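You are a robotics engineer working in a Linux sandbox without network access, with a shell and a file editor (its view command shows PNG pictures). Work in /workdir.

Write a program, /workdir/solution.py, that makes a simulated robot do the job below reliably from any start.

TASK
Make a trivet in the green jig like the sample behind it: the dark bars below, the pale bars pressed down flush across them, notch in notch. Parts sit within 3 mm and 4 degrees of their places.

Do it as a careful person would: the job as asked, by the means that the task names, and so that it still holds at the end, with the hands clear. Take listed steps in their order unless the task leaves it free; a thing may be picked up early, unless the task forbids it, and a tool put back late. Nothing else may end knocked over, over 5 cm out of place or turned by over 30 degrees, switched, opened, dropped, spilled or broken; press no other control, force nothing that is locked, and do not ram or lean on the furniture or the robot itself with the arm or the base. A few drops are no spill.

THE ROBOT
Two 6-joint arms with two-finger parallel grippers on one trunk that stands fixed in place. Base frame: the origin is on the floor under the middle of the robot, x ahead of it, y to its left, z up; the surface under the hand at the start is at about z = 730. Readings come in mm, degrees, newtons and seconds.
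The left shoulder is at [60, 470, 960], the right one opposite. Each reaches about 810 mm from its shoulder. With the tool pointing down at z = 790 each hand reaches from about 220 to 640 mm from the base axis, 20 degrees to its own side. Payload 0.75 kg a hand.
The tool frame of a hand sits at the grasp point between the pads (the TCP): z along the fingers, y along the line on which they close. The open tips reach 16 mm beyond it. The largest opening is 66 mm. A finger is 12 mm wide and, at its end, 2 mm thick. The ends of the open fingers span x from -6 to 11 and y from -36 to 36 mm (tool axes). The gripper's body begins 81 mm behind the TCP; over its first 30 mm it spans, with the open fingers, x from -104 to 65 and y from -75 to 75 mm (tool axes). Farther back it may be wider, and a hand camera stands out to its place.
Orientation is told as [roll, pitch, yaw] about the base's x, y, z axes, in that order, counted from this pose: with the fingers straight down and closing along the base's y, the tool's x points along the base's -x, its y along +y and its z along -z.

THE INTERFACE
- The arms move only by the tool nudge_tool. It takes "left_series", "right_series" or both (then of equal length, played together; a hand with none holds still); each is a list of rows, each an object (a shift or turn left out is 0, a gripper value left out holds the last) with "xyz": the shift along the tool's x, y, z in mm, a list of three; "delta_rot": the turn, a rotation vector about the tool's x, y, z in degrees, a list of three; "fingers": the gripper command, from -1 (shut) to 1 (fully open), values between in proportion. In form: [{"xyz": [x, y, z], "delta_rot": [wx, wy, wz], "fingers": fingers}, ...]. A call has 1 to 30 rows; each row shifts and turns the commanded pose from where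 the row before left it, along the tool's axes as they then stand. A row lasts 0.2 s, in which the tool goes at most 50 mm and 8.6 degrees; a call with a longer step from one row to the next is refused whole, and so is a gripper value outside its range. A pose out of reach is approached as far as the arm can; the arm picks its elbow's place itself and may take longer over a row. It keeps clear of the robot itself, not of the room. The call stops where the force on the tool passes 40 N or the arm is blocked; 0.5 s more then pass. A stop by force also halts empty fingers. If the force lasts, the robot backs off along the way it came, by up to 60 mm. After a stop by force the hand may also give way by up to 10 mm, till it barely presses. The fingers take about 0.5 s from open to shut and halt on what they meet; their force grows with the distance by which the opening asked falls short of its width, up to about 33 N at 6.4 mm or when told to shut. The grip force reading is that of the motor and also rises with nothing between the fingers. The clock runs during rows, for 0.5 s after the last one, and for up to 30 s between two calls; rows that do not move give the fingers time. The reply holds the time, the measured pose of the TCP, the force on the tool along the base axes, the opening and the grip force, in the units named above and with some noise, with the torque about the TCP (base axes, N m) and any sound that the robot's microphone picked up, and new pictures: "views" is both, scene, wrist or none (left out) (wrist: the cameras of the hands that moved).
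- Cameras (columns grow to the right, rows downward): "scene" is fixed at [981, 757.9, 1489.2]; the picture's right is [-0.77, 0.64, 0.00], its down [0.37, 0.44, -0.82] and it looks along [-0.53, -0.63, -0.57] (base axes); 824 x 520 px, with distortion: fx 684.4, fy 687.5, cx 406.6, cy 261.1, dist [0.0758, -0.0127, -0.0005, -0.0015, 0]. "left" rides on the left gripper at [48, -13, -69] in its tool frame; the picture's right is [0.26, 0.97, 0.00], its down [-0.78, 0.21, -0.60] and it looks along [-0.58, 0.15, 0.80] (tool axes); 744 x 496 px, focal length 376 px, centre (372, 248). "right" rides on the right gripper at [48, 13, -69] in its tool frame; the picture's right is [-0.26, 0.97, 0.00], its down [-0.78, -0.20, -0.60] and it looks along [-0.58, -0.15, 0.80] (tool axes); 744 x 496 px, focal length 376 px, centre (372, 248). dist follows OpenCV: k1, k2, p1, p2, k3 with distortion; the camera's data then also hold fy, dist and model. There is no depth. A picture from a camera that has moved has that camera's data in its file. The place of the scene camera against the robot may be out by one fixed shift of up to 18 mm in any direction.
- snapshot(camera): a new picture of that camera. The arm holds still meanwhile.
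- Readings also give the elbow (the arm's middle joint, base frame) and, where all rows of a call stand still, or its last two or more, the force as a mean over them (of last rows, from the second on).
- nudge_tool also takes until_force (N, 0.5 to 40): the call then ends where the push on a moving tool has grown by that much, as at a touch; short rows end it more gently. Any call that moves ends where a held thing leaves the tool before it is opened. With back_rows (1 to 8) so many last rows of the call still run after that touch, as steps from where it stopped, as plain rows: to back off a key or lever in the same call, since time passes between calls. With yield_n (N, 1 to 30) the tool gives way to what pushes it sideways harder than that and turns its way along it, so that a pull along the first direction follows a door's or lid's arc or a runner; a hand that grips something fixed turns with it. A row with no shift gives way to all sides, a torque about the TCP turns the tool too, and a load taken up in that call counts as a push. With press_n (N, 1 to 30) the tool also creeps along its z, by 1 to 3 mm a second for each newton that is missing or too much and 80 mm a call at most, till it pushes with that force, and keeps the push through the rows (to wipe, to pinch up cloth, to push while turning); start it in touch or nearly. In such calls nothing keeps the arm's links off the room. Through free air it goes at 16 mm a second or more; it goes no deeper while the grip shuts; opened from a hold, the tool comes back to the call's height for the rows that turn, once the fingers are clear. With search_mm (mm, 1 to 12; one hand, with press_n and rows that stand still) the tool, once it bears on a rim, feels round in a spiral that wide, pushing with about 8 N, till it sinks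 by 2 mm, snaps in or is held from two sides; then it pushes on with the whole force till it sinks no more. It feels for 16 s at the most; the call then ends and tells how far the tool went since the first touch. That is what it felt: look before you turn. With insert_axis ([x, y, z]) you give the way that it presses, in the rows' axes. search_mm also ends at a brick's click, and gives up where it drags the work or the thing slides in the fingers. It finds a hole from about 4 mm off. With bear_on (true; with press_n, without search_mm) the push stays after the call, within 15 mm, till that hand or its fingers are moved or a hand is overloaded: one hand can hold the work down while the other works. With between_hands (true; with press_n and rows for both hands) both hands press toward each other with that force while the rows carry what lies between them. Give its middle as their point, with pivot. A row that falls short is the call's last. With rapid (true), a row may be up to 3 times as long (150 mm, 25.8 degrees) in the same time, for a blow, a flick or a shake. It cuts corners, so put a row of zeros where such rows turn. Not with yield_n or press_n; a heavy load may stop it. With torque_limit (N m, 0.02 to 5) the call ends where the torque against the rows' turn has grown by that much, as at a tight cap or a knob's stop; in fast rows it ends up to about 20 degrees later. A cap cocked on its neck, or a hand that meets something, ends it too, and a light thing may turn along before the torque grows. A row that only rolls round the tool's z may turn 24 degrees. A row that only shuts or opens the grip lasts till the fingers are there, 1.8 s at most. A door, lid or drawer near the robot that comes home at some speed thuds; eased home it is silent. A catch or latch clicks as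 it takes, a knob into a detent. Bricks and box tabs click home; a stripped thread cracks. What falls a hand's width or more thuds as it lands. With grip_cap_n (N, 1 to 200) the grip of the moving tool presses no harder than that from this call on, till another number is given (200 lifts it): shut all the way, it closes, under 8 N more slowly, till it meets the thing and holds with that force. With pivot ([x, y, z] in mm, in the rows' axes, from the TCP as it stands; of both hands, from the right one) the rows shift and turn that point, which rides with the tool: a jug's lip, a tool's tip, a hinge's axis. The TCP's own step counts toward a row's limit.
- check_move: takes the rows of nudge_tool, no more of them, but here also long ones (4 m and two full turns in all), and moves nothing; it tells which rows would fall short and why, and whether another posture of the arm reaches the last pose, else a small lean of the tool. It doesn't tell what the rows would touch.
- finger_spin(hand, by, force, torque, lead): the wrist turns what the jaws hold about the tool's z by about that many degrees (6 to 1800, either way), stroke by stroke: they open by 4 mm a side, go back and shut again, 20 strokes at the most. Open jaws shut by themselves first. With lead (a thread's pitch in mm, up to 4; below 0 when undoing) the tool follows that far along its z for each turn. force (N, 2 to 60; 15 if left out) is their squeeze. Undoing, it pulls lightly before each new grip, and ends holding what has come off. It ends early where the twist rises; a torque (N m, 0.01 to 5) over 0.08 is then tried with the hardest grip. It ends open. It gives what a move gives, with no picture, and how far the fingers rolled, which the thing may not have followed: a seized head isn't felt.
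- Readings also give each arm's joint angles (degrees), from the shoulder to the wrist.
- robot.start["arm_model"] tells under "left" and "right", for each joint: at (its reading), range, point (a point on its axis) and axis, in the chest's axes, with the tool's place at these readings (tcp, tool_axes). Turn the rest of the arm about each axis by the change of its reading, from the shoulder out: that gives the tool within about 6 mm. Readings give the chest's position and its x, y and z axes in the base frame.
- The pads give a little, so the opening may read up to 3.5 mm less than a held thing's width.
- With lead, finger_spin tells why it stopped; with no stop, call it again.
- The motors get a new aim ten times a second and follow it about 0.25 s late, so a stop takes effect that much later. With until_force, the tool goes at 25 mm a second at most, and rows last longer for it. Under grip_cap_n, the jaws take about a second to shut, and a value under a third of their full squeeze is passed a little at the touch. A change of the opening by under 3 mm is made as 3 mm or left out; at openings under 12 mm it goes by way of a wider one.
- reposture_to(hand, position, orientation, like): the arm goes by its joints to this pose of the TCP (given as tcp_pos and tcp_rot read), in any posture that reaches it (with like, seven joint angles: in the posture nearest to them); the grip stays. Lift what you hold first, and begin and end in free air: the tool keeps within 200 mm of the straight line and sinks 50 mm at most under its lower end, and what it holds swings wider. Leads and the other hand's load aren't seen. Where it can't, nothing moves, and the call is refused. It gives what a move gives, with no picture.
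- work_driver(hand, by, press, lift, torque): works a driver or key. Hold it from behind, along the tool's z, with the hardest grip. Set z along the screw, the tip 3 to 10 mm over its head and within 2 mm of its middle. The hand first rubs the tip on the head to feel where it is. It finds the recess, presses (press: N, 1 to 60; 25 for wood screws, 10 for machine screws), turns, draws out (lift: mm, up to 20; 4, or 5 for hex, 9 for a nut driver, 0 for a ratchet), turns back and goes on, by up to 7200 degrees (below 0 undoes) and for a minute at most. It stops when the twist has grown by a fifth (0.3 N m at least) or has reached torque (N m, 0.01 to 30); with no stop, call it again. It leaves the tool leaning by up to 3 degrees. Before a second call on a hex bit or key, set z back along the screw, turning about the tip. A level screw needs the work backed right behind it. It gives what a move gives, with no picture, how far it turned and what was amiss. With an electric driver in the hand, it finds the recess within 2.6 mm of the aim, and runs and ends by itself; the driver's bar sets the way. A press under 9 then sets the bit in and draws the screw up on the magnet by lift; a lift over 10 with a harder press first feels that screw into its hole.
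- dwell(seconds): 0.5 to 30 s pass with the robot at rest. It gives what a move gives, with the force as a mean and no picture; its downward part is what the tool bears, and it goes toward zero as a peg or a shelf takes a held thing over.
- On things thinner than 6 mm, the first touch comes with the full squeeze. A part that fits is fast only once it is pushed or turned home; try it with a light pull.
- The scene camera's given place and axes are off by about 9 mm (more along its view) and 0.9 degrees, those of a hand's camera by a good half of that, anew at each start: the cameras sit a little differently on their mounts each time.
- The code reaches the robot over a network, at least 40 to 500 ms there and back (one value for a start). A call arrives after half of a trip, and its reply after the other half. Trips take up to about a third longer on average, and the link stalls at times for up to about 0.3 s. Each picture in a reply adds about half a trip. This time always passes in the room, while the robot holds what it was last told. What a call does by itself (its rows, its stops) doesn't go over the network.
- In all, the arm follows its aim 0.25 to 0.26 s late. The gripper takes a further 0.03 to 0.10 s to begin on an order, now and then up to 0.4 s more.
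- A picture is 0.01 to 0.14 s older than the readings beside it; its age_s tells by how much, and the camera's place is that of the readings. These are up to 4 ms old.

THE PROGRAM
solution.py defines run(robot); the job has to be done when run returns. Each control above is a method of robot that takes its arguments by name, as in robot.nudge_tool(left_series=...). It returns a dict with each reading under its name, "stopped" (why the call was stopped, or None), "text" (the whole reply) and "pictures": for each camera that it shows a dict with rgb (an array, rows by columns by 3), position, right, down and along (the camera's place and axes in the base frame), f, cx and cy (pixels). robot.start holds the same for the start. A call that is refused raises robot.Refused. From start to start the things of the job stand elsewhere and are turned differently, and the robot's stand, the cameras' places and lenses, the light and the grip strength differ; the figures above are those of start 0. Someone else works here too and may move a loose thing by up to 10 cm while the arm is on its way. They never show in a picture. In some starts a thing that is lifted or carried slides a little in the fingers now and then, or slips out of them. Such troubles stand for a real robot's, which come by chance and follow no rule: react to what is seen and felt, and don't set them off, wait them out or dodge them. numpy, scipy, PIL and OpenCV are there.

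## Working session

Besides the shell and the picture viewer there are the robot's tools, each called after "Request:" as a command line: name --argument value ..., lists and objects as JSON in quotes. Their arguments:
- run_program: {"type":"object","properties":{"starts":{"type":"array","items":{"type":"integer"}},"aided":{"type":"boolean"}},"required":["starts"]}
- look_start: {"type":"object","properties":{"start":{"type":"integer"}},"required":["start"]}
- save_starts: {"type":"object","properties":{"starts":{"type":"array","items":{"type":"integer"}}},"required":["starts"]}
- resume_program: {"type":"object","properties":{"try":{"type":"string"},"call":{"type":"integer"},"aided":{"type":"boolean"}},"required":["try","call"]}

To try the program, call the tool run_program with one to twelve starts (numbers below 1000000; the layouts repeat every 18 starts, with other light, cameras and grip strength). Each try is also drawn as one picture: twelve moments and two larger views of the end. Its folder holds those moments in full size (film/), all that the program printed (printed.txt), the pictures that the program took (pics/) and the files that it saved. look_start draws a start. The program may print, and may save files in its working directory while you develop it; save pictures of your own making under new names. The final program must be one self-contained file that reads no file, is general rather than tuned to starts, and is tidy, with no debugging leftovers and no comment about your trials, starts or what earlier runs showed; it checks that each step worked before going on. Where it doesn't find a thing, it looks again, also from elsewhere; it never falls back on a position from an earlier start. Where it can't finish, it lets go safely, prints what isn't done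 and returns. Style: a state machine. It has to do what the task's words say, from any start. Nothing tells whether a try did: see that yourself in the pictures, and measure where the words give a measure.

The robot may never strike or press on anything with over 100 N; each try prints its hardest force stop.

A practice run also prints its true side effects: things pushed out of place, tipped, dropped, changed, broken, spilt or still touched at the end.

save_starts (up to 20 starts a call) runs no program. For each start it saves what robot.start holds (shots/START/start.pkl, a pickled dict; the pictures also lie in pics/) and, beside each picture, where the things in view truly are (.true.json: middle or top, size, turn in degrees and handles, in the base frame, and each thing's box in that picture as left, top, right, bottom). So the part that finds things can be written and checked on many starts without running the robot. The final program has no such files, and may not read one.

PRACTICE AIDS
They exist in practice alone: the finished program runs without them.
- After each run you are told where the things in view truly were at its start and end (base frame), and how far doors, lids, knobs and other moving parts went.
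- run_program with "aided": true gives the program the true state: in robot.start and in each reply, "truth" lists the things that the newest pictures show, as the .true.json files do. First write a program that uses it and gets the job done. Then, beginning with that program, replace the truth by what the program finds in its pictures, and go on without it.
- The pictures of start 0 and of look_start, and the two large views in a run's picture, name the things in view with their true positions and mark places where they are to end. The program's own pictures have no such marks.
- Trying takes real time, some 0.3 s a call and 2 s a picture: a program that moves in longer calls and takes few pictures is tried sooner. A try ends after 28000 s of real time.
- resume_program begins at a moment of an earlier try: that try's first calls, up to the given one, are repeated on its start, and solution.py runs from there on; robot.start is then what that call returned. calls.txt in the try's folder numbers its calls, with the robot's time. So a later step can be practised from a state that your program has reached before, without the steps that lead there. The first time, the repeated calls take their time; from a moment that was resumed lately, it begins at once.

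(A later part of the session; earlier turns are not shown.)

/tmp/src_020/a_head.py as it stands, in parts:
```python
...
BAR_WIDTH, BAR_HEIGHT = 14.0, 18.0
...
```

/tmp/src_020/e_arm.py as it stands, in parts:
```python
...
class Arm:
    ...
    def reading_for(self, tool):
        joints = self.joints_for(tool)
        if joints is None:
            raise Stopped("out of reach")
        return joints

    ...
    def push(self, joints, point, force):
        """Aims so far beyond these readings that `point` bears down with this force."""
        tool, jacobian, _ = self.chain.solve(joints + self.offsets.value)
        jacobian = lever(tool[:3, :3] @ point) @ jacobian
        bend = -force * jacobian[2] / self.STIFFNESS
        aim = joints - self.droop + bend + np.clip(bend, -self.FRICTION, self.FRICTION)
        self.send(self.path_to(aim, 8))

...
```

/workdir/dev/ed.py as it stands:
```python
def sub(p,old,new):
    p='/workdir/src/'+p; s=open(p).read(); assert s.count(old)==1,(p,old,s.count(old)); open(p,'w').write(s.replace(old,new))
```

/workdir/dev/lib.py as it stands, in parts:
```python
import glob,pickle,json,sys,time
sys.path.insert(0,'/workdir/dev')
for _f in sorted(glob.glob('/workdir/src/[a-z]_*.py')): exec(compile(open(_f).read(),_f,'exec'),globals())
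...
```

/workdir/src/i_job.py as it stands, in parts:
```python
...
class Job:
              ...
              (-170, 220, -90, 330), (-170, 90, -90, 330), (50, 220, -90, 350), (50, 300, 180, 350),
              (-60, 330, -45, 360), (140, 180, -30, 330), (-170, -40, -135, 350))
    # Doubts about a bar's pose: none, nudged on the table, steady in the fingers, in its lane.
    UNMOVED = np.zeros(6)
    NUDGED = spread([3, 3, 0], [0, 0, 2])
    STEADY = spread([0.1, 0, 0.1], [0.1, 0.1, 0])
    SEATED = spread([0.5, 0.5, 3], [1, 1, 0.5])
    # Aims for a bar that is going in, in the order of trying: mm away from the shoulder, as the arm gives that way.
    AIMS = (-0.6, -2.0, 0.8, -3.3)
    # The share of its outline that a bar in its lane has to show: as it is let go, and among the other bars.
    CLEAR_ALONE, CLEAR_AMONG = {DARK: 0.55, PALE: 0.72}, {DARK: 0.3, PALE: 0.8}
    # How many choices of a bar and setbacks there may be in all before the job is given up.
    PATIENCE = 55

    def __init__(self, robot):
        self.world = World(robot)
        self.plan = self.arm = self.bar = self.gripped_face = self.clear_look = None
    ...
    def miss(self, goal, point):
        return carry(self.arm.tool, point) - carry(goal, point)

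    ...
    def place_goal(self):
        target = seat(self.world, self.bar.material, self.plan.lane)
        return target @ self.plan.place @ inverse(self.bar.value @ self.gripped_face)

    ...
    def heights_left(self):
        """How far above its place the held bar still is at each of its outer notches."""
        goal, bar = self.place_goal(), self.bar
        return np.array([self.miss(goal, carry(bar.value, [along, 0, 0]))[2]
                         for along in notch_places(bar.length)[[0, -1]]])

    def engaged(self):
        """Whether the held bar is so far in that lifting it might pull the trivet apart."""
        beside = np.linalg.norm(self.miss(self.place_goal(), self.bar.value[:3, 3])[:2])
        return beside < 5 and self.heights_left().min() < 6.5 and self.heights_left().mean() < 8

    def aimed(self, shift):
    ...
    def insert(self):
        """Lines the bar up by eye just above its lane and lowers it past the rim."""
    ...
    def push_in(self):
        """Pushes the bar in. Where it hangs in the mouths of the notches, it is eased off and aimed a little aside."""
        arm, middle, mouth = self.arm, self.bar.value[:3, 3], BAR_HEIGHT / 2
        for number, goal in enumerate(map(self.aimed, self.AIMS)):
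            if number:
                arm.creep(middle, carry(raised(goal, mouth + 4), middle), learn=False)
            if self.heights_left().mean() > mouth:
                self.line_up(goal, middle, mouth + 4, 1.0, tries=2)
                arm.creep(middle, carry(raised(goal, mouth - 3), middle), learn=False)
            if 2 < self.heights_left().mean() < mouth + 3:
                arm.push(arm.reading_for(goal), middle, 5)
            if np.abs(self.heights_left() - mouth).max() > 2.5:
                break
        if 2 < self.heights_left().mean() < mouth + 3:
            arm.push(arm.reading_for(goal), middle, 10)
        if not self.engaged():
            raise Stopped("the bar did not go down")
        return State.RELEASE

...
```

```bash
cd /workdir; cat src/f_world.py src/g_search.py
```

```text
# ---------------------------------------------------------------- the world as seen

class World:
    """The arms, cameras, jig and bars, kept up to date by matching their outlines to pictures."""

    def __init__(self, robot):
        self.robot = robot
        self.belief = Belief()
        self.stand = self.belief.add(Numbers(1), [5.0])
        self.arms = {side: Arm(self, side) for side in SIDES}
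        self.cameras = {side: arm.camera for side, arm in self.arms.items()}
        self.cameras["scene"] = self.belief.add(Body(told_pose(robot.start["pictures"]["scene"])), spread(16, 0.8))
        self.tints = {camera: [] for camera in self.cameras}
        self.jig = self.belief.add(Body(np.eye(4), (plate_solid(), holders_solid())), np.zeros(6))
        self.sample = self.belief.add(Body(np.eye(4), (SAMPLE_SOLID,)), np.zeros(6))
        self.sample_strength = 0.0
        self.table_points = block(*np.outer(PLATE_HALF, [-1, 1]), [0])
        self.bars = [self.belief.add(Bar(material, length), np.zeros(6))
                     for material in (DARK, PALE) for length in LANE_LENGTHS]

    def read(self, reply):
        for arm in self.arms.values():
            arm.read(reply)

    def view(self, camera, reply):
        """A camera's picture in a reply, freed of the colour cast that its first views of the table showed."""
        picture, tints = reply["pictures"][camera], self.tints[camera]
        view = View(camera, picture)
        if len(tints) < 5:
            tints += table_tints(view, told_pose(picture))
        if tints:
            tint = np.median(tints, 0)
            view.rgb = np.minimum(view.rgb * np.exp(tint.max() - tint), 255, dtype=np.float32)
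        return view

    def overview(self):
        return self.view("scene", self.robot.snapshot(camera="scene"))

    def put(self, body, frame, deviations, arm=None):
        """Forgets where a body was and takes it to be about at `frame`."""
        body.value, body.arm, body.known = frame, arm, True
        self.belief.loosen(body, deviations, keep=0.0)

    def robot_parts(self, view):
        parts = []
        for side, arm in self.arms.items():
            parts += [(solid, frame, arm if side == view.camera else None) for solid, frame in arm.fingers(0)]
            parts += [(solid, frame, None) for solid, frame in arm.fingers(1) + arm.bulk() * (side != view.camera)]
        return parts

    def pin(self, view):
        """Notes where the camera and the arms are, so that the picture still serves after they have moved."""
        view.pinned = self.eye(view), [(solid, frame, None) for solid, frame, _ in self.robot_parts(view)]

    def eye(self, view):
        return view.pinned[0] if view.pinned else self.cameras[view.camera].pose

    def things(self, view):
        """Everything known as (solid, pose in the camera), and what carries each of them."""
        listed = [(solid, body.pose, body) for body in [self.jig, self.sample] + self.bars if body.known
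                  for solid in body.solids]
        listed += view.pinned[1] if view.pinned else self.robot_parts(view)
        eye = inverse(self.eye(view))
        return [(solid, eye @ frame) for solid, frame, _ in listed], [owner for _, _, owner in listed]

    def outline(self, view, owners=None, materials=None, spacing=5.0):
        """The expected outline of these owners, each point's owner and its pixels per believed error."""
        things, carriers = self.things(view)
        chosen = [number for number, carrier in enumerate(carriers)
                  if carrier is not None and (owners is None or carrier in owners)
                  and (materials is None or things[number][0].material in materials)]
        outline = Outline(view, things, chosen or [0], spacing)
        frame, size = self.eye(view), len(self.belief.covariance)
        own = 0 if view.pinned else self.cameras[view.camera].motion(frame[:3, 3], size)
        local = outline.sensitivity(frame)
        jacobian = np.zeros((len(local), size))
        for number in np.unique(outline.owner):
            rows = outline.owner == number
            jacobian[rows] = local[rows] @ (carriers[number].motion(frame[:3, 3], size) - own)
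        return outline, np.array(carriers, object)[outline.owner], jacobian

    def absorb(self, views, owners=None, materials=None, widest=30):
        """Corrects the belief by these pictures, with an edge search that narrows from pass to pass."""
        prior = self.belief.covariance
        unit = np.eye(len(prior))
        total, doubt, limit = np.zeros(len(prior)), prior, widest
        for _ in range(9):
            parts = []
            for view in views:
                outline, _, jacobian = self.outline(view, owners, materials)
                reach = np.clip(3 * np.sqrt(np.abs((jacobian @ doubt * jacobian).sum(1))), 3, max(limit, 3))
                offset, quality = outline.seek(reach)
                parts.append((jacobian, reach, offset, quality * outline.sharp))
            jacobian, reach, offset, quality = (np.concatenate(part) for part in zip(*parts))
            if not quality.any():
                return
            change = np.zeros(len(prior))
            for tightness in 0.75 ** np.arange(6):
                scale = np.maximum(0.6, reach / 3 * tightness)
                weight = quality / (1 + ((offset - jacobian @ change) / scale) ** 2) / (2 * scale) ** 2
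                information = jacobian.T @ (jacobian * weight[:, None])
                posterior = np.linalg.solve(unit + prior @ information, prior)
                change = posterior @ (jacobian.T @ (weight * (offset + jacobian @ total))) - total
            self.belief.correct(change)
            total += change
            if reach.max() <= 3 and np.abs(jacobian @ change).max() < 0.7:
                break
            limit = 0.65 * reach.max()
        self.belief.covariance = (posterior + posterior.T) / 2

    def agreement(self, views, *bodies):
        """The share of these bodies' expected outline that meets an edge in these pictures."""
        met, expected = 0.0, 5.0
        for view in views:
            outline, owners, _ = self.outline(view, bodies, spacing=2.5)
            offset, quality = outline.seek(np.maximum(outline.tolerance, 3))
            weight = np.where(outline.sharp, 1.0, 0.3) * np.array([owner in bodies for owner in owners], bool)
            met += weight @ ((quality > 0) & (np.abs(offset) < outline.tolerance))
            expected += weight.sum()
        return met / expected

    def register(self, view):
        """Takes in a picture from an arm that may be well off, starting with the plate, as nothing else is like it.

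        Till the outlines meet, the arm's errors are doubted more and more."""
        before, fits = self.belief.saved(), []
        for doubt in (0, 0.5, 1.5):
            self.belief.loosen(self.arms[view.camera].offsets, np.full(6, doubt * DEG))
            self.absorb([view], [self.jig], [GREEN], 100)
            self.absorb([view], None, None, 40)
            fits.append((self.agreement([view], self.jig, *self.bars) - 0.05 * doubt, self.belief.saved()))
            self.belief.restore(before)
            if fits[-1][0] > 0.75:
                break
        self.belief.restore(max(fits, key=lambda fit: fit[0])[1])

    def refit(self, views, bar, guesses, needed, enough, margin=0.0):
        """Fits the bar from each (pose, added doubt) till one agrees well enough; keeps the best, if good as needed.

        With a margin, a later guess has to be better by that much, and the other things in view are fitted too."""
        before, best, fitted = self.belief.saved(), 0.0, None
        for frame, deviations in guesses:
            bar.value = frame
            self.belief.loosen(bar, deviations)
            self.absorb(views, None if margin else [bar])
            agreement = self.agreement(views, bar)
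            if agreement > best + margin:
                best, fitted = agreement, self.belief.saved()
            self.belief.restore(before)
            if best > enough:
                break
        if best <= needed:
            return 0.0
        self.belief.restore(fitted)
        return best

    def follow(self, view, bar, widths):
        """Takes in a picture of a bar that may have shifted, allowing it each of these widths of doubt in turn."""
        return self.refit([view], bar, [(bar.value, deviations) for deviations in widths], 0.4, 0.85, 0.08)


# ---------------------------------------------------------------- finding things

class Plan:
    """A picture laid onto the table, as cells seen from above."""

    CELL = 2.0
    XS, YS = np.arange(100, 940, CELL), np.arange(-620, 620, CELL)

    def __init__(self, world, view):
        self.view, self.eye = view, inverse(world.eye(view))
        self.things = world.things(view)[0]

    def spots(self, height, stride=1):
        cells = np.stack(np.broadcast_arrays(self.XS[::stride, None], self.YS[::stride], TABLE_Z + height), -1)
        points = carry(self.eye, cells)
        return points[..., :2] / np.maximum(points[..., 2:], 1.0)

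    def share(self, material, height, glare=0.0):
        """How much each cell looks like the material; one that is washed out counts as much as `glare`."""
        spots = self.spots(height)
        colours = self.view.colours(spots)
        return np.maximum(likeness(colours)[..., material], glare * bleached(colours)) * self.view.shows(spots)

    def expected(self, height):
        """The material that each cell would show if there were only the known things."""
        spots = self.spots(height, 2)
        shown = self.view.shows(spots)
        materials = np.full(shown.shape, HIDDEN)
        materials[shown] = cast_rays(spots[shown], self.things)[0]
        return np.kron(materials, np.ones((2, 2), int))

    def place(self, row, column):
        return np.array([self.XS[0], self.YS[0]]) + self.CELL * np.array([row, column])

    def rectangles(self, maps, scorer, step):
        """Turns the maps through half a turn and lists (score, place, yaw, kind) at the scores' peaks."""
        rows, columns = np.nonzero(cv2.blur(maps[0], (5, 5)) > 0.4)
        found = []
        for yaw in np.arange(0, np.pi, step) if len(rows) else ():
            axes = turn([0, 0, yaw])[:2, :2]
            turned = np.c_[rows, columns] @ axes
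            low, high = turned.min(0) - 20, turned.max(0) + 20
            back = np.c_[axes, axes @ low][::-1][:, [1, 0, 2]]
            size = tuple(int(n) for n in (high - low)[::-1])
            warped = [cv2.warpAffine(m, back, size, flags=cv2.INTER_LINEAR | cv2.WARP_INVERSE_MAP) for m in maps]
            for kind, score in scorer(*warped):
                for row, column in np.argwhere((score > 0.3) & (score == cv2.dilate(score, np.ones((7, 7))))):
                    found.append((score[row, column], self.place(*axes @ (low + [row, column])), yaw, kind))
        return sorted(found, key=lambda item: -item[0])

    def mean_over(self, cells, length, width, along=0.0, across=0.0):
        size = [int(extent / self.CELL / 2) * 2 + 1 for extent in (width, length)]
        mean = cv2.blur(cells, size, borderType=cv2.BORDER_CONSTANT)
        return np.roll(mean, (-round(along / self.CELL), -round(across / self.CELL)), (0, 1))

    def plates(self):
        def scorer(green):
            inner = self.mean_over(green, *2 * PLATE_HALF)
            yield None, inner - 2 * np.maximum(1.6 * self.mean_over(green, *2.53 * PLATE_HALF) - inner, 0)

        return self.rectangles([self.share(GREEN, PLATE_HEIGHT - 3).astype(np.float32)], scorer, 3 * DEG)

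    def bars(self, material, lengths, floor=0.0):
        """Strips of the material as long as a bar, with both ends in view; above the table they may cross others."""
        expected = self.expected(floor + 9)
        ground = np.isin(expected, (TABLE, GREEN, WHITE, DARK, PALE) if floor else (TABLE, GREEN, WHITE))
        seen, unexplained = (cv2.erode(cells.astype(np.float32), np.ones((3, 3)))
                             for cells in (ground, ground & (expected != material)))
        glare = 0.9 * (material == PALE)
        share = sum(self.share(material, floor + height, glare) for height in (3, 9, 15)).astype(np.float32) / 3

        def scorer(fresh, wood, seen):
            for length in lengths:
                core = self.mean_over(wood, length - 6, 10)
                core -= 2 * np.maximum(0.4 - self.mean_over(fresh, length - 6, 10), 0)
                tips = np.minimum(*(self.mean_over(wood, 14, 10, sign * (length / 2 - 9)) for sign in (-1, 1)))
                ends = np.maximum(*(self.mean_over(1 - seen + fresh, 10, 10, sign * (length / 2 + 9))
                                    for sign in (-1, 1)))
                flanks = sum(self.mean_over(fresh, length, 6, 0, sign * 15) for sign in (-1, 1)) / 2
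                yield length, core + 0.3 * (tips - 1) - 0.3 * ends - 0.5 * flanks

        return self.rectangles([share * unexplained, share * seen, seen], scorer, 2.5 * DEG)

    def lattice(self):
        """The place where dark and pale wood are most mixed, and how strongly."""
        dark, pale = (self.share(material, BAR_HEIGHT - 3) for material in (DARK, PALE))
        dark, pale = (self.mean_over(a * (1 - b), 40, 40) for a, b in ((dark, pale), (pale, dark)))
        mixed = self.mean_over(self.mean_over(np.sqrt(np.abs(dark * pale)), 150, 150), 80, 80)
        return self.place(*np.unravel_index(mixed.argmax(), mixed.shape)), mixed.max()


def find_jig(world, view):
    """Fits the jig to the likeliest green rectangle, both ways round, and keeps the better fit."""
    belief, fits = world.belief, []
    before = belief.saved()
    for _, place, yaw, _ in Plan(world, view).plates()[:1]:
        for angle in (yaw, yaw + np.pi / 2):
            frame = flat_pose(*place, TABLE_Z + PLATE_HEIGHT, (angle + np.pi / 2) % np.pi - np.pi / 2)
            world.put(world.jig, frame, spread([60, 60, 0], [0, 0, 4]))
            world.absorb([view], [world.jig], [GREEN], 30)
            world.absorb([view], [world.jig])
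            fits.append((world.agreement([view], world.jig), belief.saved()))
            belief.restore(before)
    agreement, fitted = max(fits, key=lambda fit: fit[0], default=(0, before))
    world.jig.known = agreement > 0.55
    belief.restore(fitted if world.jig.known else before)
    return world.jig.known


def find_sample(world, view):
    """Places the sample trivet, whose bars are not to be taken for loose ones."""
    place, strength = Plan(world, view).lattice()
    if strength > max(0.15, world.sample_strength):
        world.sample_strength = strength
        world.put(world.sample, flat_pose(*place, TABLE_Z), np.zeros(6))


def wood_at_ends(world, view, bar):
    """How much of a bar's wood shows just inside and just beyond each of its ends; NaN where that is hidden.

    Pale wood may be washed out by glare, which so counts neither for it nor against it."""
    things = world.things(view)[0]
    frame = inverse(world.eye(view)) @ bar.pose
    shares = np.full((2, 2), np.nan)
    for end, beyond in itertools.product((0, 1), (0, 1)):
        offsets = np.arange(4, 20, 2.5) if beyond else -np.arange(2, 12, 1.5)
        points = carry(frame, block((2 * end - 1) * (bar.length / 2 + offsets), (-3, 3), (-6, -2)))
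        spots = points[:, :2] / np.maximum(points[:, 2:], 1.0)
        expected = cast_rays(spots, things)[0]
        seen = ~np.isin(expected, (bar.material, BLACK, HIDDEN)) if beyond else expected == bar.material
        spots = spots[seen & view.shows(spots)]
        if len(spots) > 5:
            colours = view.colours(spots[None])
            glare = (0.6 if beyond else 0.4) * (bar.material == PALE) * bleached(colours)
            shares[beyond, end] = np.maximum(likeness(colours)[..., bar.material], glare).mean()
    return shares


def find_bars(world, view):
    """Looks in the picture for the bars not seen yet, which lie on the table the right way up.

    A bar that is now seen to run on beyond its end was a longer one, and is forgotten."""
    for bar in world.bars:
        if bar.known and bar.lane is None and bar.length < max(LANE_LENGTHS):
            bar.known = not (wood_at_ends(world, view, bar)[1] > 0.7).any()
    for material in (DARK, PALE):
        missing = [bar for bar in world.bars if bar.material == material and not bar.known and bar.last_place is None]
        tried = []
        strips = Plan(world, view).bars(material, {bar.length for bar in missing}) if missing else []
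        for score, place, yaw, length in sorted(strips, key=lambda strip: -strip[0] - strip[3] / 1000):
            bar = next((bar for bar in missing if bar.length == length and not bar.known), None)
            taken = any((np.abs(carry(inverse(other.pose), [*place, 0])[:2]) < [other.length / 2, 12]).all()
                        for other in missing if other.known)
            if bar is None or taken or len(tried) > 20 or any(
                    np.linalg.norm(place - other) < 9 and kind == length for other, kind in tried):
                continue
            tried.append((place, length))
            before = world.belief.saved()
            world.put(bar, flat_pose(*place, TABLE_Z + BAR_HEIGHT / 2, yaw), spread([60, 60, 0], [0, 0, 10]))
            bar.known = not (wood_at_ends(world, view, bar)[1] > 0.85).any()
            if bar.known:
                distance = np.linalg.norm(world.eye(view)[:3, 3] - bar.pose[:3, 3])
                world.absorb([view], [bar], None, 14 * view.focal / distance)
                inside, beyond = wood_at_ends(world, view, bar)
                bar.known = world.agreement([view], bar) > 0.65 and (inside > 0.45).all() and (beyond < 0.4).all()
            if bar.known:
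                world.table_points += list(carry(inverse(world.jig.pose) @ bar.pose, bar.ends))
            else:
                world.belief.restore(before)


def ends_fit(world, view, bar):
    """Whether the picture allows that the bar ends where it is believed to."""
    inside, beyond = wood_at_ends(world, view, bar)
    return not ((inside < 0.25).any() or (beyond > 0.7).any())


def looks_the_same(world, view, earlier, bar):
    """Whether a held bar shows its notches just where an earlier picture by the same hand did."""
    line = block(np.arange(-bar.length / 2, bar.length / 2, 0.2), (-3, 0, 3), [4])
    points = carry(inverse(world.eye(view)) @ bar.pose, line)
    spots = points[:, :2] / np.maximum(points[:, 2:], 1.0)
    shown = view.shows(spots) & (cast_rays(spots, world.things(view)[0])[0] == bar.material)
    shown = shown.reshape(-1, 3).all(1)
    light = np.array([np.log(picture.colours(spots.reshape(-1, 3, 2)).sum(2) + 30).mean(1)
                      for picture in (view, earlier)])
    steps = np.abs(light[:, 4:] - light[:, :-4])[:, shown[4:] & shown[:-4]]
    return steps.size > 200 and steps.max(1).min() > 0.1 and np.corrcoef(steps)[0, 1] > 0.7


def stray_strips(world, view):
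    """(bar, pose) for the likeliest place of each missing bar, be it on the table, the jig or other bars."""
    plan, found = Plan(world, view), []
    for bar in (bar for bar in world.bars if not bar.known):
        options = [(0.5 - 0.07 * bar.searches, None)]
        for floor in (0, PLATE_HEIGHT, PLATE_HEIGHT + BAR_HEIGHT):
            for score, place, yaw, _ in plan.bars(bar.material, [bar.length], floor)[:20]:
                frame = flat_pose(*place, TABLE_Z + floor + BAR_HEIGHT / 2, yaw)
                line = carry(frame, np.linspace(*bar.ends, 30)) - [0, 0, BAR_HEIGHT / 2]
                if floor == 0 or distances(line, boxes(world)).min() < 8:
                    options.append((score, frame))
        found.append((bar, max(options, key=lambda option: option[0])[1]))
    return [(bar, frame) for bar, frame in found if frame is not None]


def fit_stray(world, views, bar, frame):
    """Fits a bar that lies anyhow near `frame` to pinned pictures, first its line, then its roll; tells how well."""
    ray = frame[:3, 3] - world.eye(views[0])[:3, 3]
    guesses = [nudged(frame, np.r_[ray * height / ray[2], 0, 0, 0]) @ pose(turn([0, pitch * DEG, 0])) @ rolled(roll)
               for height in (0, 9, -9) for pitch in (0, 8, -8) for roll in (0, np.pi / 2)]
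    rolling = np.r_[0, 0, 0, 12 * DEG * frame[:3, 0]][None]
    world.put(bar, frame, spread(4, 4))
    if not world.refit(views, bar, [(guess, rolling) for guess in guesses], 0.3, 0.7):
        return 0.0
    level = bar.value @ rolled(-np.arctan2(bar.value[2, 1], bar.value[2, 2]))
    world.put(bar, level, spread(2, 1.5))
    guesses = [(level @ rolled(roll * DEG), rolling) for roll in range(0, 360, 30)]
    agreement = world.refit(views, bar, guesses, 0.3, 0.92)
    return agreement * (sum(ends_fit(world, view, bar) for view in views) > len(views) / 2)
```

```bash
cd /workdir; cat src/h_plans.py
```

```text
# ---------------------------------------------------------------- choosing poses

Stance = namedtuple("Stance", "cost turn")
Transfer = namedtuple("Transfer", "cost arm bar grip pick place lane spot")
Meeting = namedtuple("Meeting", "cost tool face grip")
Gaze = namedtuple("Gaze", "row tilts")

STEEP, OBLIQUE = Gaze(-0.15, (20, 5, -10)), Gaze(-0.36, (-15, 0, 15, -30))
LIFT = 60.0
GRASP_ROOM = 13.0
TILTS = np.array([0, 14, -14, 24, -24, 32, -32, 39]) * DEG
PICK_ROLLS = [(roll * DEG, (roll / 10) ** 2) for roll in (0, 8, -8, 15, -15, 21, -21, 27, -27)]
LEVEL = [(0.0, 0.0)]
PLACE_ROLLS = LEVEL + [(sign * roll * DEG, cost) for roll, cost in ((4, 5), (8, 7.5), (12, 11), (15, 18))
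                       for sign in (1, -1)]
RELAY_COST = 4.0
FINGER_POINTS = np.array([corner + share * (upper - corner) for corner, upper in zip(FINGER[:4], FINGER[4:])
                          for share in (0, 0.08, 0.16, 0.3, 0.5)])
HAND_BOXES = [(pose(place=middle), np.array(half)) for middle, half in (
    ((14, 0, -111), (44, 76, 30)), ((-67, 0, -125), (37, 24, 28)), ((3, 0, -57), (30, 52, 24)),
    ((48, 0, -69), (22, 35, 21)), ((0, 0, -9), (15, 32, 25)))]
HAND_POINTS = np.vstack([carry(frame, half * block(*[np.linspace(-1, 1, 5)] * 3)) for frame, half in HAND_BOXES])


def hand_axes(yaw, tilt):
    """Fingers down and closing across `yaw`, then swung toward the camera's side by `tilt`."""
    return turn([0, 0, yaw]) @ turn([0, tilt, 0]) @ np.diag([-1.0, 1.0, -1.0])


def vantage(arm, target, heading, distance, gaze):
    """(cost, readings) for a clear view of `target` by the hand's camera, facing as near `heading` as it can."""
    ray = arm.camera.value[:3, :3] @ [0, gaze.row, 1]
    options = []
    for yaw, (rank, tilt) in itertools.product(np.arange(0, 360, 20) * DEG, enumerate(gaze.tilts)):
        axes = hand_axes(yaw, tilt * DEG)
        eye = target - distance * axes @ ray / np.linalg.norm(ray)
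        tool = pose(axes, eye - axes @ arm.camera.value[:3, 3])
        joints = arm.joints_for(tool)
        if arm.chain.slack(joints) > 6 * DEG and chest_room(carry(tool, HAND_CORNERS)) > 40:
            options.append((1 - np.cos(yaw - heading) + 0.088 * rank ** 2, joints))
    return min(options, key=lambda option: option[0], default=(np.inf, None))


def seat(world, material, lane):
    """The pose of a bar in its place in the jig."""
    shift = (lane - 2) * PITCH
    if material == DARK:
        return world.jig.pose @ flat_pose(0, shift, BAR_HEIGHT / 2)
    return world.jig.pose @ flat_pose(shift, 0, BAR_HEIGHT / 2, np.pi / 2)


def free_lanes(world, bar):
    return [lane for lane, length in enumerate(LANE_LENGTHS) if length == bar.length
            and not any(other.material == bar.material and other.lane == lane for other in world.bars)]


def is_covered(world, bar):
    """Whether a pale bar in the jig holds this one down. The short bars do not cross one another."""
    return bar.material == DARK and any(other.material == PALE and other.lane is not None
                                        and max(bar.length, other.length) > min(LANE_LENGTHS) for other in world.bars)


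def misfit(world, bar, lane):
    """How far the worse end of a bar lies beside its place in the jig, and how far above it."""
    ends = carry(inverse(seat(world, bar.material, lane)) @ bar.pose, bar.ends)
    ends = ends[np.argsort(ends[:, 0])] - bar.ends
    return np.abs(ends[:, :2]).max(), ends[:, 2].max()


def is_wedged(world, bar, lane):
    """Whether a pale bar sticks so deep in this lane that it is to be pressed on, since the others might lift too."""
    lowest = carry(inverse(world.jig.pose) @ bar.pose, bar.ends)[:, 2].min() - BAR_HEIGHT / 2
    return (bar.material == PALE and is_upright(bar.pose) and misfit(world, bar, lane)[0] < 6
            and lowest < (7 if bar.jams < 2 else 4))


def grips(bar, face):
    """(cost, tool in the face's frame) for each way to hold the bar between two notches, cheapest first."""
    options = []
    for tilt, (tooth, cost) in itertools.product(TILTS, ((-0.5, 0), (0.5, 0.3), (-1.5, 1.5), (1.5, 1.8))):
        outermost = bar.length / 2 - 8 + 3 * abs(tilt)
        offset = np.clip(tooth * PITCH, -outermost, outermost)
        clear_of_holders = abs(offset) < bar.length / 2 - 20
        depth = 11.0 if bar.material == DARK and is_upright(face) and clear_of_holders else 8.0
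        axes = hand_axes(0, tilt)
        corners = FINGER @ axes.T
        corners[:, 2] -= corners[:, 2].min() + depth
        tips, roots = corners[:4], corners[4:]
        at_top = tips + (roots - tips) * np.clip(tips[:, 2:] / (tips[:, 2:] - roots[:, 2:]), 0, 1)
        extent = np.r_[tips[:, 0], at_top[:, 0]]
        place = corners[0] - axes @ FINGER[0] + [offset - (extent.min() + extent.max()) / 2, 0, section(face)[1] / 2]
        options.append((cost + (tilt / ((22 if tilt > 0 else 17) * DEG)) ** 2, pose(axes, place)))
    return sorted(options, key=lambda option: option[0])


def swung(held, angle):
    """A pose in the tool frame after it has pivoted between the pads."""
    pad = pose(place=FINGERTIP - [0, 0, 5])
    return pad @ pose(turn([0, angle, 0])) @ inverse(pad) @ held


def slide(held):
    """Rows of doubt about a pose in the tool frame that may have pivoted and sunk between the pads."""
    return np.vstack([twist_between(held, swung(held, 5 * DEG)), np.diag(spread([1.2, 0.1, 2.5], [0.5, 0.5, 0.3]))])


def pitch_in_hand(face):
    """The angle by which a face frame, given in the tool frame, is off square to the fingers."""
    return np.arctan2(-face[0, 2], -face[2, 2])


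def boxes(world, skip=None):
    """(pose, half sizes) of the things on the table."""
    listed = [(raised(world.jig.pose, -PLATE_HEIGHT / 2), np.r_[PLATE_HALF, PLATE_HEIGHT / 2])]
    listed += [(world.jig.pose @ flat_pose(sign * (length / 2 - 1), (lane - 2) * PITCH, 0),
                np.array([6.6, 11.5, HOLDER_HEIGHT])) for lane, length in enumerate(LANE_LENGTHS) for sign in (-1, 1)]
    listed += [(bar.pose, np.array([bar.length, BAR_WIDTH, BAR_HEIGHT]) / 2)
               for bar in world.bars if bar.known and bar.arm is None and bar is not skip]
    if world.sample.known:
        listed += [(world.sample.pose @ flat_pose(0, 0, 0, yaw), np.array([125, 85, BAR_HEIGHT]))
                   for yaw in (0, np.pi / 2)]
    return listed


def distances(points, things):
    """Distance from each point to the nearest box."""
    frames, halves = (np.array(part) for part in zip(*things))
    local = (points.reshape(-1, 3) - frames[:, None, :3, 3]) @ frames[:, :3, :3]
    return np.linalg.norm(np.maximum(np.abs(local) - halves[:, None], 0), axis=-1).min(0).reshape(points.shape[:-1])


def finger_room(tool, opening, things):
    points = np.vstack([(FINGER_POINTS + [0, opening / 2, 0]) * [1, sign, 1] for sign in (-1, 1)])
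    return distances(carry(tool, points), things).min()


def strain(arm, tool, things):
    """A price for how near the arm comes to its limits at this pose and above it; infinite beyond them."""
    joints = arm.joints_for(tool)
    slack = arm.chain.slack(joints)
    if slack < DEG:
        return np.inf
    slack = min(slack, arm.chain.slack(arm.joints_for(raised(tool, LIFT))))
    hand = carry(tool, HAND_CORNERS)
    room = min(chest_room(hand), chest_room(carry(arm.chain.forward(joints), HAND_CORNERS)))
    if slack < DEG or room < 6 or hand[:-1, 2].min() < TABLE_Z + 14 or distances(hand[:-1], things).min() < 8:
        return np.inf
    return max(5 - slack / DEG, 0) * 0.7 + max(14 - room, 0) * 0.3 + 0.05 * abs(joints[5])


def stance(arm, frame, grip, rolls, things, opening=None, limit=np.inf):
    """The cheapest turn of a face frame at which the arm can take this grip on it, or None."""
    best = None
    for (roll, cost), flip in itertools.product(rolls, (0, np.pi)):
        if cost >= limit:
            break
        turned = flat_pose(0, 0, 0, flip) @ rolled(roll)
        tool = frame @ turned @ grip
        cost += strain(arm, tool, things)
        if cost < limit and opening:
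            cost += 3 * max(4 - finger_room(tool, opening, things), 0)
        elif cost < limit and finger_room(raised(tool, 2), BAR_WIDTH + 4, things) == 0:
            cost += 4
        if cost < limit:
            best, limit = Stance(cost, turned), cost
    return best


def transfer(world, arm, bar, source, lane=None, spot=None, limit=np.inf):
    """The cheapest way for one arm to take a bar from `source` to a lane, to a spot or just up; or None."""
    things, best = boxes(world, bar), None
    target, rolls = (spot, LEVEL) if lane is None else (seat(world, bar.material, lane), PLACE_ROLLS)
    opening = section(source)[0] + GRASP_ROOM
    for cost, grip in grips(bar, source):
        cost += 2 * sum(side == arm.side and np.allclose(grip, failed) for side, failed in bar.failed_grips)
        if target is None:
            in_the_way_of_a_second_hand = max(carry(grip, [20, 0, -100])[0] + 65, 0)
            place = Stance(in_the_way_of_a_second_hand / 10, None)
        else:
            place = stance(arm, target, grip, rolls, things, limit=limit - cost)
        pick = place and stance(arm, face_frame(source), grip, PICK_ROLLS, things, opening, limit - cost - place.cost)
        if pick:
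            limit = cost + place.cost + pick.cost
            best = Transfer(limit, arm, bar, grip, pick.turn, place.turn, lane, spot)
    return best


def free_spots(world, bar, arms, height=BAR_HEIGHT):
    """Face frames on bare table for this bar, those that these arms reach best first."""
    hull = ConvexHull(carry(world.jig.pose, world.table_points)[:, :2]).equations
    places = np.stack(np.meshgrid(np.arange(240, 620, 12), np.arange(-336, 337, 12)), -1).reshape(-1, 1, 2)
    shoulders = np.array([arm.chain.shoulder[:2] for arm in arms])
    stretch = np.linalg.norm(places - shoulders, axis=2).max(1)
    things, spots = boxes(world, bar), []
    for yaw in np.arange(0, np.pi, 15 * DEG):
        line = places + np.outer(np.linspace(-0.5, 0.5, 21) * bar.length, [np.cos(yaw), np.sin(yaw)])
        inside = -(line @ hull[:, :2].T + hull[:, 2]).max((1, 2))
        room = distances(np.concatenate([line, np.full((*line.shape[:2], 1), TABLE_Z + 9)], -1), things).min(1)
        cost = np.maximum(stretch, 540) + 4 * np.maximum(42 - room, 0) + 2 * np.maximum(290 - places[:, 0, 0], 0)
        spots += [(cost[i] + 2 * max(10 - inside[i], 0), places[i, 0], yaw)
                  for i in np.flatnonzero((inside > -10) & (room > 27))]
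    chosen = []
    for _, place, yaw in sorted(spots, key=lambda spot: spot[0]):
        if all(np.linalg.norm(place - other) > 30 or abs(np.sin(yaw - angle)) > 0.4 for other, angle in chosen):
            chosen.append((place, yaw))
            yield flat_pose(*place, TABLE_Z + height / 2, yaw)


def relay(world, bar, lane, limit):
    """The cheapest way to lay a bar where the other arm can take it on to its lane, or None."""
    best = None
    for spot in itertools.islice(free_spots(world, bar, world.arms.values()), 14):
        for giver, taker in itertools.permutations(world.arms.values()):
            first = transfer(world, giver, bar, bar.pose, spot=spot, limit=limit - RELAY_COST)
            second = first and transfer(world, taker, bar, spot, lane, limit=limit - RELAY_COST - first.cost)
            if second:
                limit = RELAY_COST + first.cost + second.cost
                best = first._replace(cost=limit)
    return best


def next_transfer(world, material):
    """The cheapest move that brings a loose bar of this material to, or toward, a free lane; or None.

    Bars that lie the wrong way up or on top of something go first."""
    def cost_of(plan):
        return plan.cost if plan else np.inf

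    loose = [bar for bar in world.bars if bar.known and bar.lane is None]
    fallen = [bar for bar in loose if not is_upright(bar.pose) or bar.pose[2, 3] > TABLE_Z + BAR_HEIGHT / 2 + 2]
    best = None
    for bars in (fallen, loose):
        pairs = [(bar, lane) for bar in bars if bar.material == material and is_upright(bar.pose)
                 for lane in free_lanes(world, bar)]
        for (bar, lane), arm in itertools.product(pairs, world.arms.values()):
            best = transfer(world, arm, bar, bar.pose, lane, limit=cost_of(best)) or best
        for bar, lane in pairs:
            if cost_of(best) > RELAY_COST + 1:
                best = relay(world, bar, lane, cost_of(best)) or best
        for bar, arm in itertools.product(() if best else fallen, world.arms.values()):
            best = transfer(world, arm, bar, bar.pose, limit=cost_of(best)) or best
        if best:
            return best
    return None


def resting_place(world, bar, face, planned):
    """(pose of the bar, pose of the tool) for laying a held bar on the table, at the planned spot if possible.

    Where the bar hangs too steeply for the hand to level it, the table is left to do the rest."""
    arm, things, held = bar.arm, boxes(world), bar.value @ face
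    spots = [] if planned is None else [planned]
    spots += itertools.islice(free_spots(world, bar, [arm], section(face)[1]), 60)
    pitch, best, limit = pitch_in_hand(held), None, np.inf
    for share, (rank, spot) in itertools.product((0, 0.3, 0.6, 1), enumerate(spots)):
        cost = 0.04 * rank + share * abs(pitch) / (5 * DEG) + 8 * (spot is not planned)
        grip = inverse(swung(held, -share * pitch))
        place = stance(arm, spot, grip, LEVEL, things, section(face)[0] + GRASP_ROOM, limit - cost)
        if place:
            best, limit = (spot @ place.turn @ inverse(face), spot @ place.turn @ grip), cost + place.cost
    return best or straight_down(bar, things)


def straight_down(bar, things):
    """(pose of the bar, pose of the tool) where a held bar, lowered as it hangs, first meets something."""
    points = np.vstack([carry(bar.pose, np.linspace(*bar.ends, 20)), carry(bar.arm.tool, HAND_CORNERS)])
    drop = 0.0
    while min(distances(points - [0, 0, drop], things).min(), points[:, 2].min() - drop - TABLE_Z) > BAR_HEIGHT / 2:
        drop += 1.0
    return raised(bar.pose, -drop), raised(bar.arm.tool, -drop)


def meeting(world, bar, face, taker):
    """The cheapest way to pass a held bar to the other hand a quarter turn nearer to upright, or None."""
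    giver, things, best = bar.arm, boxes(world), None
    for quarter, flip in itertools.product((np.pi / 2, -np.pi / 2), (0, np.pi)):
        new_face = face @ rolled(quarter) @ flat_pose(0, 0, 0, flip)
        for price, grip in grips(bar, new_face) if new_face[2, 2] > face[2, 2] + 0.5 else ():
            apart = bar.value @ new_face @ grip
            room = min(distances(carry(frame, HAND_POINTS), HAND_BOXES).min() for frame in (apart, inverse(apart)))
            price += 0.3 * max(35 - room, 0)
            for x, yaw in itertools.product((380, 440), np.arange(0, 360, 30) * DEG):
                tool = flat_pose(x, 0, TABLE_Z + 160, yaw) @ rolled(-quarter / 2) @ inverse(bar.value @ face)
                leaning = min(-arm.outward * frame[1, 2] for arm, frame in ((giver, tool), (taker, tool @ apart)))
                cost = price + 1 - leaning
                if room > 12 and leaning > 0.4 and (best is None or cost < best.cost):
                    cost += strain(giver, tool, things) + strain(taker, tool @ apart, things)
                    cost += strain(taker, backed(tool @ apart, 80), things)
                    if cost < (best.cost if best else np.inf):
                        best = Meeting(cost, tool, new_face, grip)
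    return best


def pressing_pose(world, place, first):
    """(arm, tool, point of its shut fingertips) for pressing on a place with the least lean, or None."""
    things, options = boxes(world), []
    tips = np.vstack([FINGER[:4], FINGER[:4] * [1, -1, 1]])
    for arm, lean in itertools.product(world.arms.values(), np.array([0, 10, 18, 25, 31, 37, 43]) * DEG):
        outward = np.arctan2(*(place - arm.chain.shoulder)[1::-1])
        for yaw, price in ((yaw_of(-arm.tool), 0.0), (outward, 0.5)):
            axes = hand_axes(outward, -lean) @ turn([0, 0, outward - yaw])
            heights = tips @ axes[2]
            point = tips[heights < heights.min() + 0.5].mean(0)
            tool = pose(axes, place - axes @ point)
            cost = price + (lean / (20 * DEG)) ** 2 + 2.5 * (arm is not first) + strain(arm, tool, things)
            options.append((cost, (arm, tool, point)))
    cost, best = min(options, key=lambda option: option[0])
    return best if np.isfinite(cost) else None
```

```bash
cd /workdir; rm -rf /tmp/src_021; cp -r src /tmp/src_021; cat dev/ed.py; cat > /tmp/e1.py <<'EOF'
import sys; sys.path.insert(0,'/workdir/dev')
from ed import sub
sub('i_job.py', "AIMS = (-0.6, -2.0, 0.8, -3.3)", "AIMS = (-0.6, -2.0, 0.8)")
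sub('i_job.py', '''    def engaged(self):
        """Whether the held bar is so far in that lifting it might pull the trivet apart."""
        beside = np.linalg.norm(self.miss(self.place_goal(), self.bar.value[:3, 3])[:2])
        return beside < 5 and self.heights_left().min() < 6.5 and self.heights_left().mean() < 8
''', '''    def in_line(self):
        return np.linalg.norm(self.miss(self.place_goal(), self.bar.value[:3, 3])[:2]) < 5

    def engaged(self):
        """Whether the held bar is so far in that lifting it might pull the trivet apart."""
        return self.in_line() and self.heights_left().min() < 6.5 and self.heights_left().mean() < 8

    def bear_down(self, goal, force):
        """Pushes on the held bar if it has entered its lane and is not home yet."""
        if self.in_line() and 2 < self.heights_left().mean() < BAR_HEIGHT / 2 + 3:
            self.arm.push(self.arm.reading_for(goal), self.bar.value[:3, 3], force)
''')
sub('i_job.py', '''            if 2 < self.heights_left().mean() < mouth + 3:
                arm.push(arm.reading_for(goal), middle, 5)
            if np.abs(self.heights_left() - mouth).max() > 2.5:
                break
        if 2 < self.heights_left().mean() < mouth + 3:
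            arm.push(arm.reading_for(goal), middle, 10)
        if not self.engaged():
''', '''            self.bear_down(goal, 5)
            if np.abs(self.heights_left() - mouth).max() > 2.5:
                self.bear_down(goal, 10)
                break
        if not self.engaged():
''')
EOF
python3 /tmp/e1.py; diff -r src /tmp/src_021; dev/mk; cat dev/trace.py | head -120
```

```text
def sub(p,old,new):
    p='/workdir/src/'+p; s=open(p).read(); assert s.count(old)==1,(p,old,s.count(old)); open(p,'w').write(s.replace(old,new))
diff -r src/i_job.py /tmp/src_021/i_job.py
21c21
<     AIMS = (-0.6, -2.0, 0.8)
---
>     AIMS = (-0.6, -2.0, 0.8, -3.3)
370,372d369
<     def in_line(self):
<         return np.linalg.norm(self.miss(self.place_goal(), self.bar.value[:3, 3])[:2]) < 5
< 
375,380c372,373
<         return self.in_line() and self.heights_left().min() < 6.5 and self.heights_left().mean() < 8
< 
<     def bear_down(self, goal, force):
<         """Pushes on the held bar if it has entered its lane and is not home yet."""
<         if self.in_line() and 2 < self.heights_left().mean() < BAR_HEIGHT / 2 + 3:
<             self.arm.push(self.arm.reading_for(goal), self.bar.value[:3, 3], force)
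---
>         beside = np.linalg.norm(self.miss(self.place_goal(), self.bar.value[:3, 3])[:2])
>         return beside < 5 and self.heights_left().min() < 6.5 and self.heights_left().mean() < 8
413c406,407
<             self.bear_down(goal, 5)
---
>             if 2 < self.heights_left().mean() < mouth + 3:
>                 arm.push(arm.reading_for(goal), middle, 5)
415d408
<                 self.bear_down(goal, 10)
416a410,411
>         if 2 < self.heights_left().mean() < mouth + 3:
>             arm.push(arm.reading_for(goal), middle, 10)

# ---- dev tracing
import pickle,time,traceback
np.set_printoptions(suppress=True,linewidth=200,precision=1)
LOG=[]; DRIVES=[]; NP=[0]; KEEP=[True]; J=[None]; LINES=[]
_print=print
def note(*a): LINES.append(' '.join(str(x) for x in a))
class Rec:
    def __init__(s,r): s.r=r; s.start=r.start; s.Refused=r.Refused; LOG.append(('start',{},r.start))
    def __getattr__(s,n):
        def f(**k):
            rep=getattr(s.r,n)(**k); LOG.append((n,k,rep))
            if rep.get('stopped') or 'sound' in rep.get('text','') or 'heard' in rep.get('text',''): note('   !call',len(LOG)-1,rep.get('stopped'),[l for l in rep['text'].split('\n') if 'sound' in l or 'heard' in l])
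            return rep
        return f
def _wrap(cls,name,after):
    f=getattr(cls,name)
    def g(self,*a,**k):
        pre=after(self,None,a,k,True)
        try: r=f(self,*a,**k)
        except Stopped as e:
            note('   stopped in',name,e); raise
        after(self,(pre,r),a,k,False); return r
    setattr(cls,name,g)
def _drive(self,r,a,k,pre):
    if pre: return self.joints
    DRIVES.append((self.side,r[0],a[0],a[1] if len(a)>1 else False,self.aim,self.joints,self.droop.copy(),k.get('learn',True)))
_wrap(Arm,'drive',_drive)
def _force(arm): return np.array([r for _,_,r in LOG if arm.side+'_contact_force' in r][-1][arm.side+'_contact_force'])
ST=[None]
def _fine(tag):
    def f(self,r,a,k,pre):
        j=J[0]
        if pre or j.plan is None or j.bar is None: return
        if j.bar.arm is self and j.plan.lane is not None:
            g=j.place_goal(); e=carry(self.tool,carry(j.bar.value,j.bar.ends))-carry(g,carry(j.bar.value,j.bar.ends)); e=e@seat(j.world,j.bar.material,j.plan.lane)[:3,:3]
            note('    ',tag,'#%d'%(len(LOG)-1),'along %.1f across %.1f/%.1f h %.1f/%.1f'%(e[:,0].mean(),e[0,1],e[1,1],e[0,2],e[1,2]),*(['F',_force(self),a[2]] if tag=='push' else []))
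        elif j.bar.arm is self: note('    ',tag,'#%d'%(len(LOG)-1),'z ends',carry(j.bar.pose,j.bar.ends)[:,2],_force(self))
        elif ST[0] in('approach','grasp'): note('    ',tag,'#%d'%(len(LOG)-1),j.miss(j.pick_goal(),FINGERTIP)@face_frame(j.bar.pose)[:3,:3])
        elif ST[0]=='hand_over': note('    ',tag,'#%d'%(len(LOG)-1),'tip on bar',carry(inverse(j.bar.pose)@self.tool,FINGERTIP),_force(self))
        else: note('    ',tag,'#%d'%(len(LOG)-1),carry(self.tool,FINGERTIP),_force(self))
    return f
for _n in ('hover','creep','push'): _wrap(Arm,_n,_fine(_n))
def shot(w,v,tag):
    NP[0]+=1; cv2.imwrite(f'v{NP[0]:03d}_{tag}.jpg',draw(w,v)); return NP[0]
def _refit(self,r,a,k,pre):
    v,b=a[0][-1],a[1]
    if pre: return b.value.copy(),self.arms[v.camera].tool if v.camera in self.arms else None
    d=twist_between(r[0][0],b.value)
    note('   fit v%d'%shot(self,v,ST[0]),ST[0],'n=%d'%len(a[2]),'%.2f'%r[1],'' if r[1] else '(%.2f)'%self.agreement(a[0],b),'bar',d[:3],d[3:]/DEG,*(['tool',twist_between(r[0][1],self.arms[v.camera].tool)[:3],'op',self.arms[v.camera].opening] if r[0][1] is not None else []))
_wrap(World,'refit',_refit)
def _press_on(self,r,a,k,pre):
    if not pre: note('   press_on',self.arm.side,'lean %.0f'%np.degrees(np.arccos(-self.arm.tool[2,2])),nm(self.bar),'force',a[1],'h %.1f'%r[1])
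_wrap(Job,'press_on',_press_on)
def _rpy(T): return Rotation.from_matrix(T[:3,:3]).as_euler('xyz',degrees=True).round()
def _examine(self,r,a,k,pre):
    if pre: note('   examine',nm(a[0]),'at',a[1][:3,3],_rpy(a[1]))
    else: note('   examined',r[1],a[0].pose[:3,3],_rpy(a[0].pose))
_wrap(Job,'examine',_examine)
_fb=find_bars
def find_bars(w,v):
    k=[b for b in w.bars if not b.known]; _fb(w,v)
    note('   find v%d'%shot(w,v,'find'),v.camera,[(nm(b),b.pose[:3,3].round().tolist()) for b in k if b.known])
_ef=ends_fit
def ends_fit(w,v,b):
    r=_ef(w,v,b)
    if not r: note('   ends do not fit',(wood_at_ends(w,v,b).ravel()*100).round())
    return r
_mt=meeting
def meeting(w,b,f,t):
    r=_mt(w,b,f,t)
    if r: note('   meeting cost %.1f'%r.cost,'giver',r.tool[:3,3],'taker tip',carry(r.face@r.grip,FINGERTIP),'giver tip',carry(inverse(b.value),FINGERTIP))
    return r
def _state(name):
    def f(self,r,a,k,pre):
        if pre: ST[0]=name; return
        w=self.world; T=self.plan
        if name=='survey': note('jig',w.jig.pose[:3,3],'t',LOG[-1][2].get('clock'))
        if name=='choose' and T and r[1] is State.APPROACH:
            tilt=np.degrees(np.arctan2(-T.grip[0,2],-T.grip[2,2])); off=carry(T.grip,FINGERTIP)[0]; ro=lambda X: None if X is None else round(np.degrees(np.arcsin(X[2,1])))
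            note('#%d t=%.0f'%(len(LOG)-1,LOG[-1][2].get('clock',0)),T.arm.side,T.bar.name,T.bar.pose[:3,3],'->',T.lane if T.spot is None else T.spot[:2,3],f'cost {T.cost:.1f} tilt {tilt:.0f} off {off:.0f} roll {ro(T.pick)} lean {ro(T.place)}')
        elif name=='inspect':
            b=self.bar; note('   inspect',np.round(misfit(w,b,b.lane),1) if b.lane is not None else ('table',b.known),_rpy(b.pose),'->',r[1].name)
        elif name=='verify':
            note('   verify v%d'%shot(w,self.arm.view,'verify'),[(nm(b),np.round(misfit(w,b,b.lane),1).tolist()) for b in w.bars if b.lane is not None],[nm(b) for b in self.faults],'->',r[1].name)
            for a_ in w.arms.values(): note('   calib',a_.offsets.value/DEG,a_.sag.value/DEG,a_.droop/DEG,w.stand.value)
        elif name in ('recover','search','press','finish','hand_over','lay_down','straighten'): note('  ',name,'#%d'%(len(LOG)-1),'->',r[1].name)
    return f
for _s in State:
    if hasattr(Job,_s.name.lower()): _wrap(Job,_s.name.lower(),_state(_s.name.lower()))
def print(*a):
    note(*a)
    if 'Setback' not in str(a[0]): _print(' '.join(map(str,a))[-900:] if 'Traceback' in str(a[0]) or 'File' in str(a[0]) else str(a[0])[:110])
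def run(robot):
    t=time.time()
    try:
        J[0]=Job(Rec(robot)); J[0].run()
    except Exception: print(traceback.format_exc()[-900:])
    finally:
        _print('setbacks',sum('Setback' in l for l in LINES),'calls',len(LOG),'clock',[r.get('clock') for _,_,r in LOG if 'clock' in r][-1],'real %.0f'%(time.time()-t),'cpu %.0f'%time.process_time())
        open('trace.txt','w').write('\n'.join(LINES)+'\n')
        for n,k,r in LOG:
            for p in r.get('pictures',{}).values(): p['rgb']=cv2.imencode('.png',p['rgb'])[1]
        pickle.dump((LOG,DRIVES),open('log.pkl','wb'))
```

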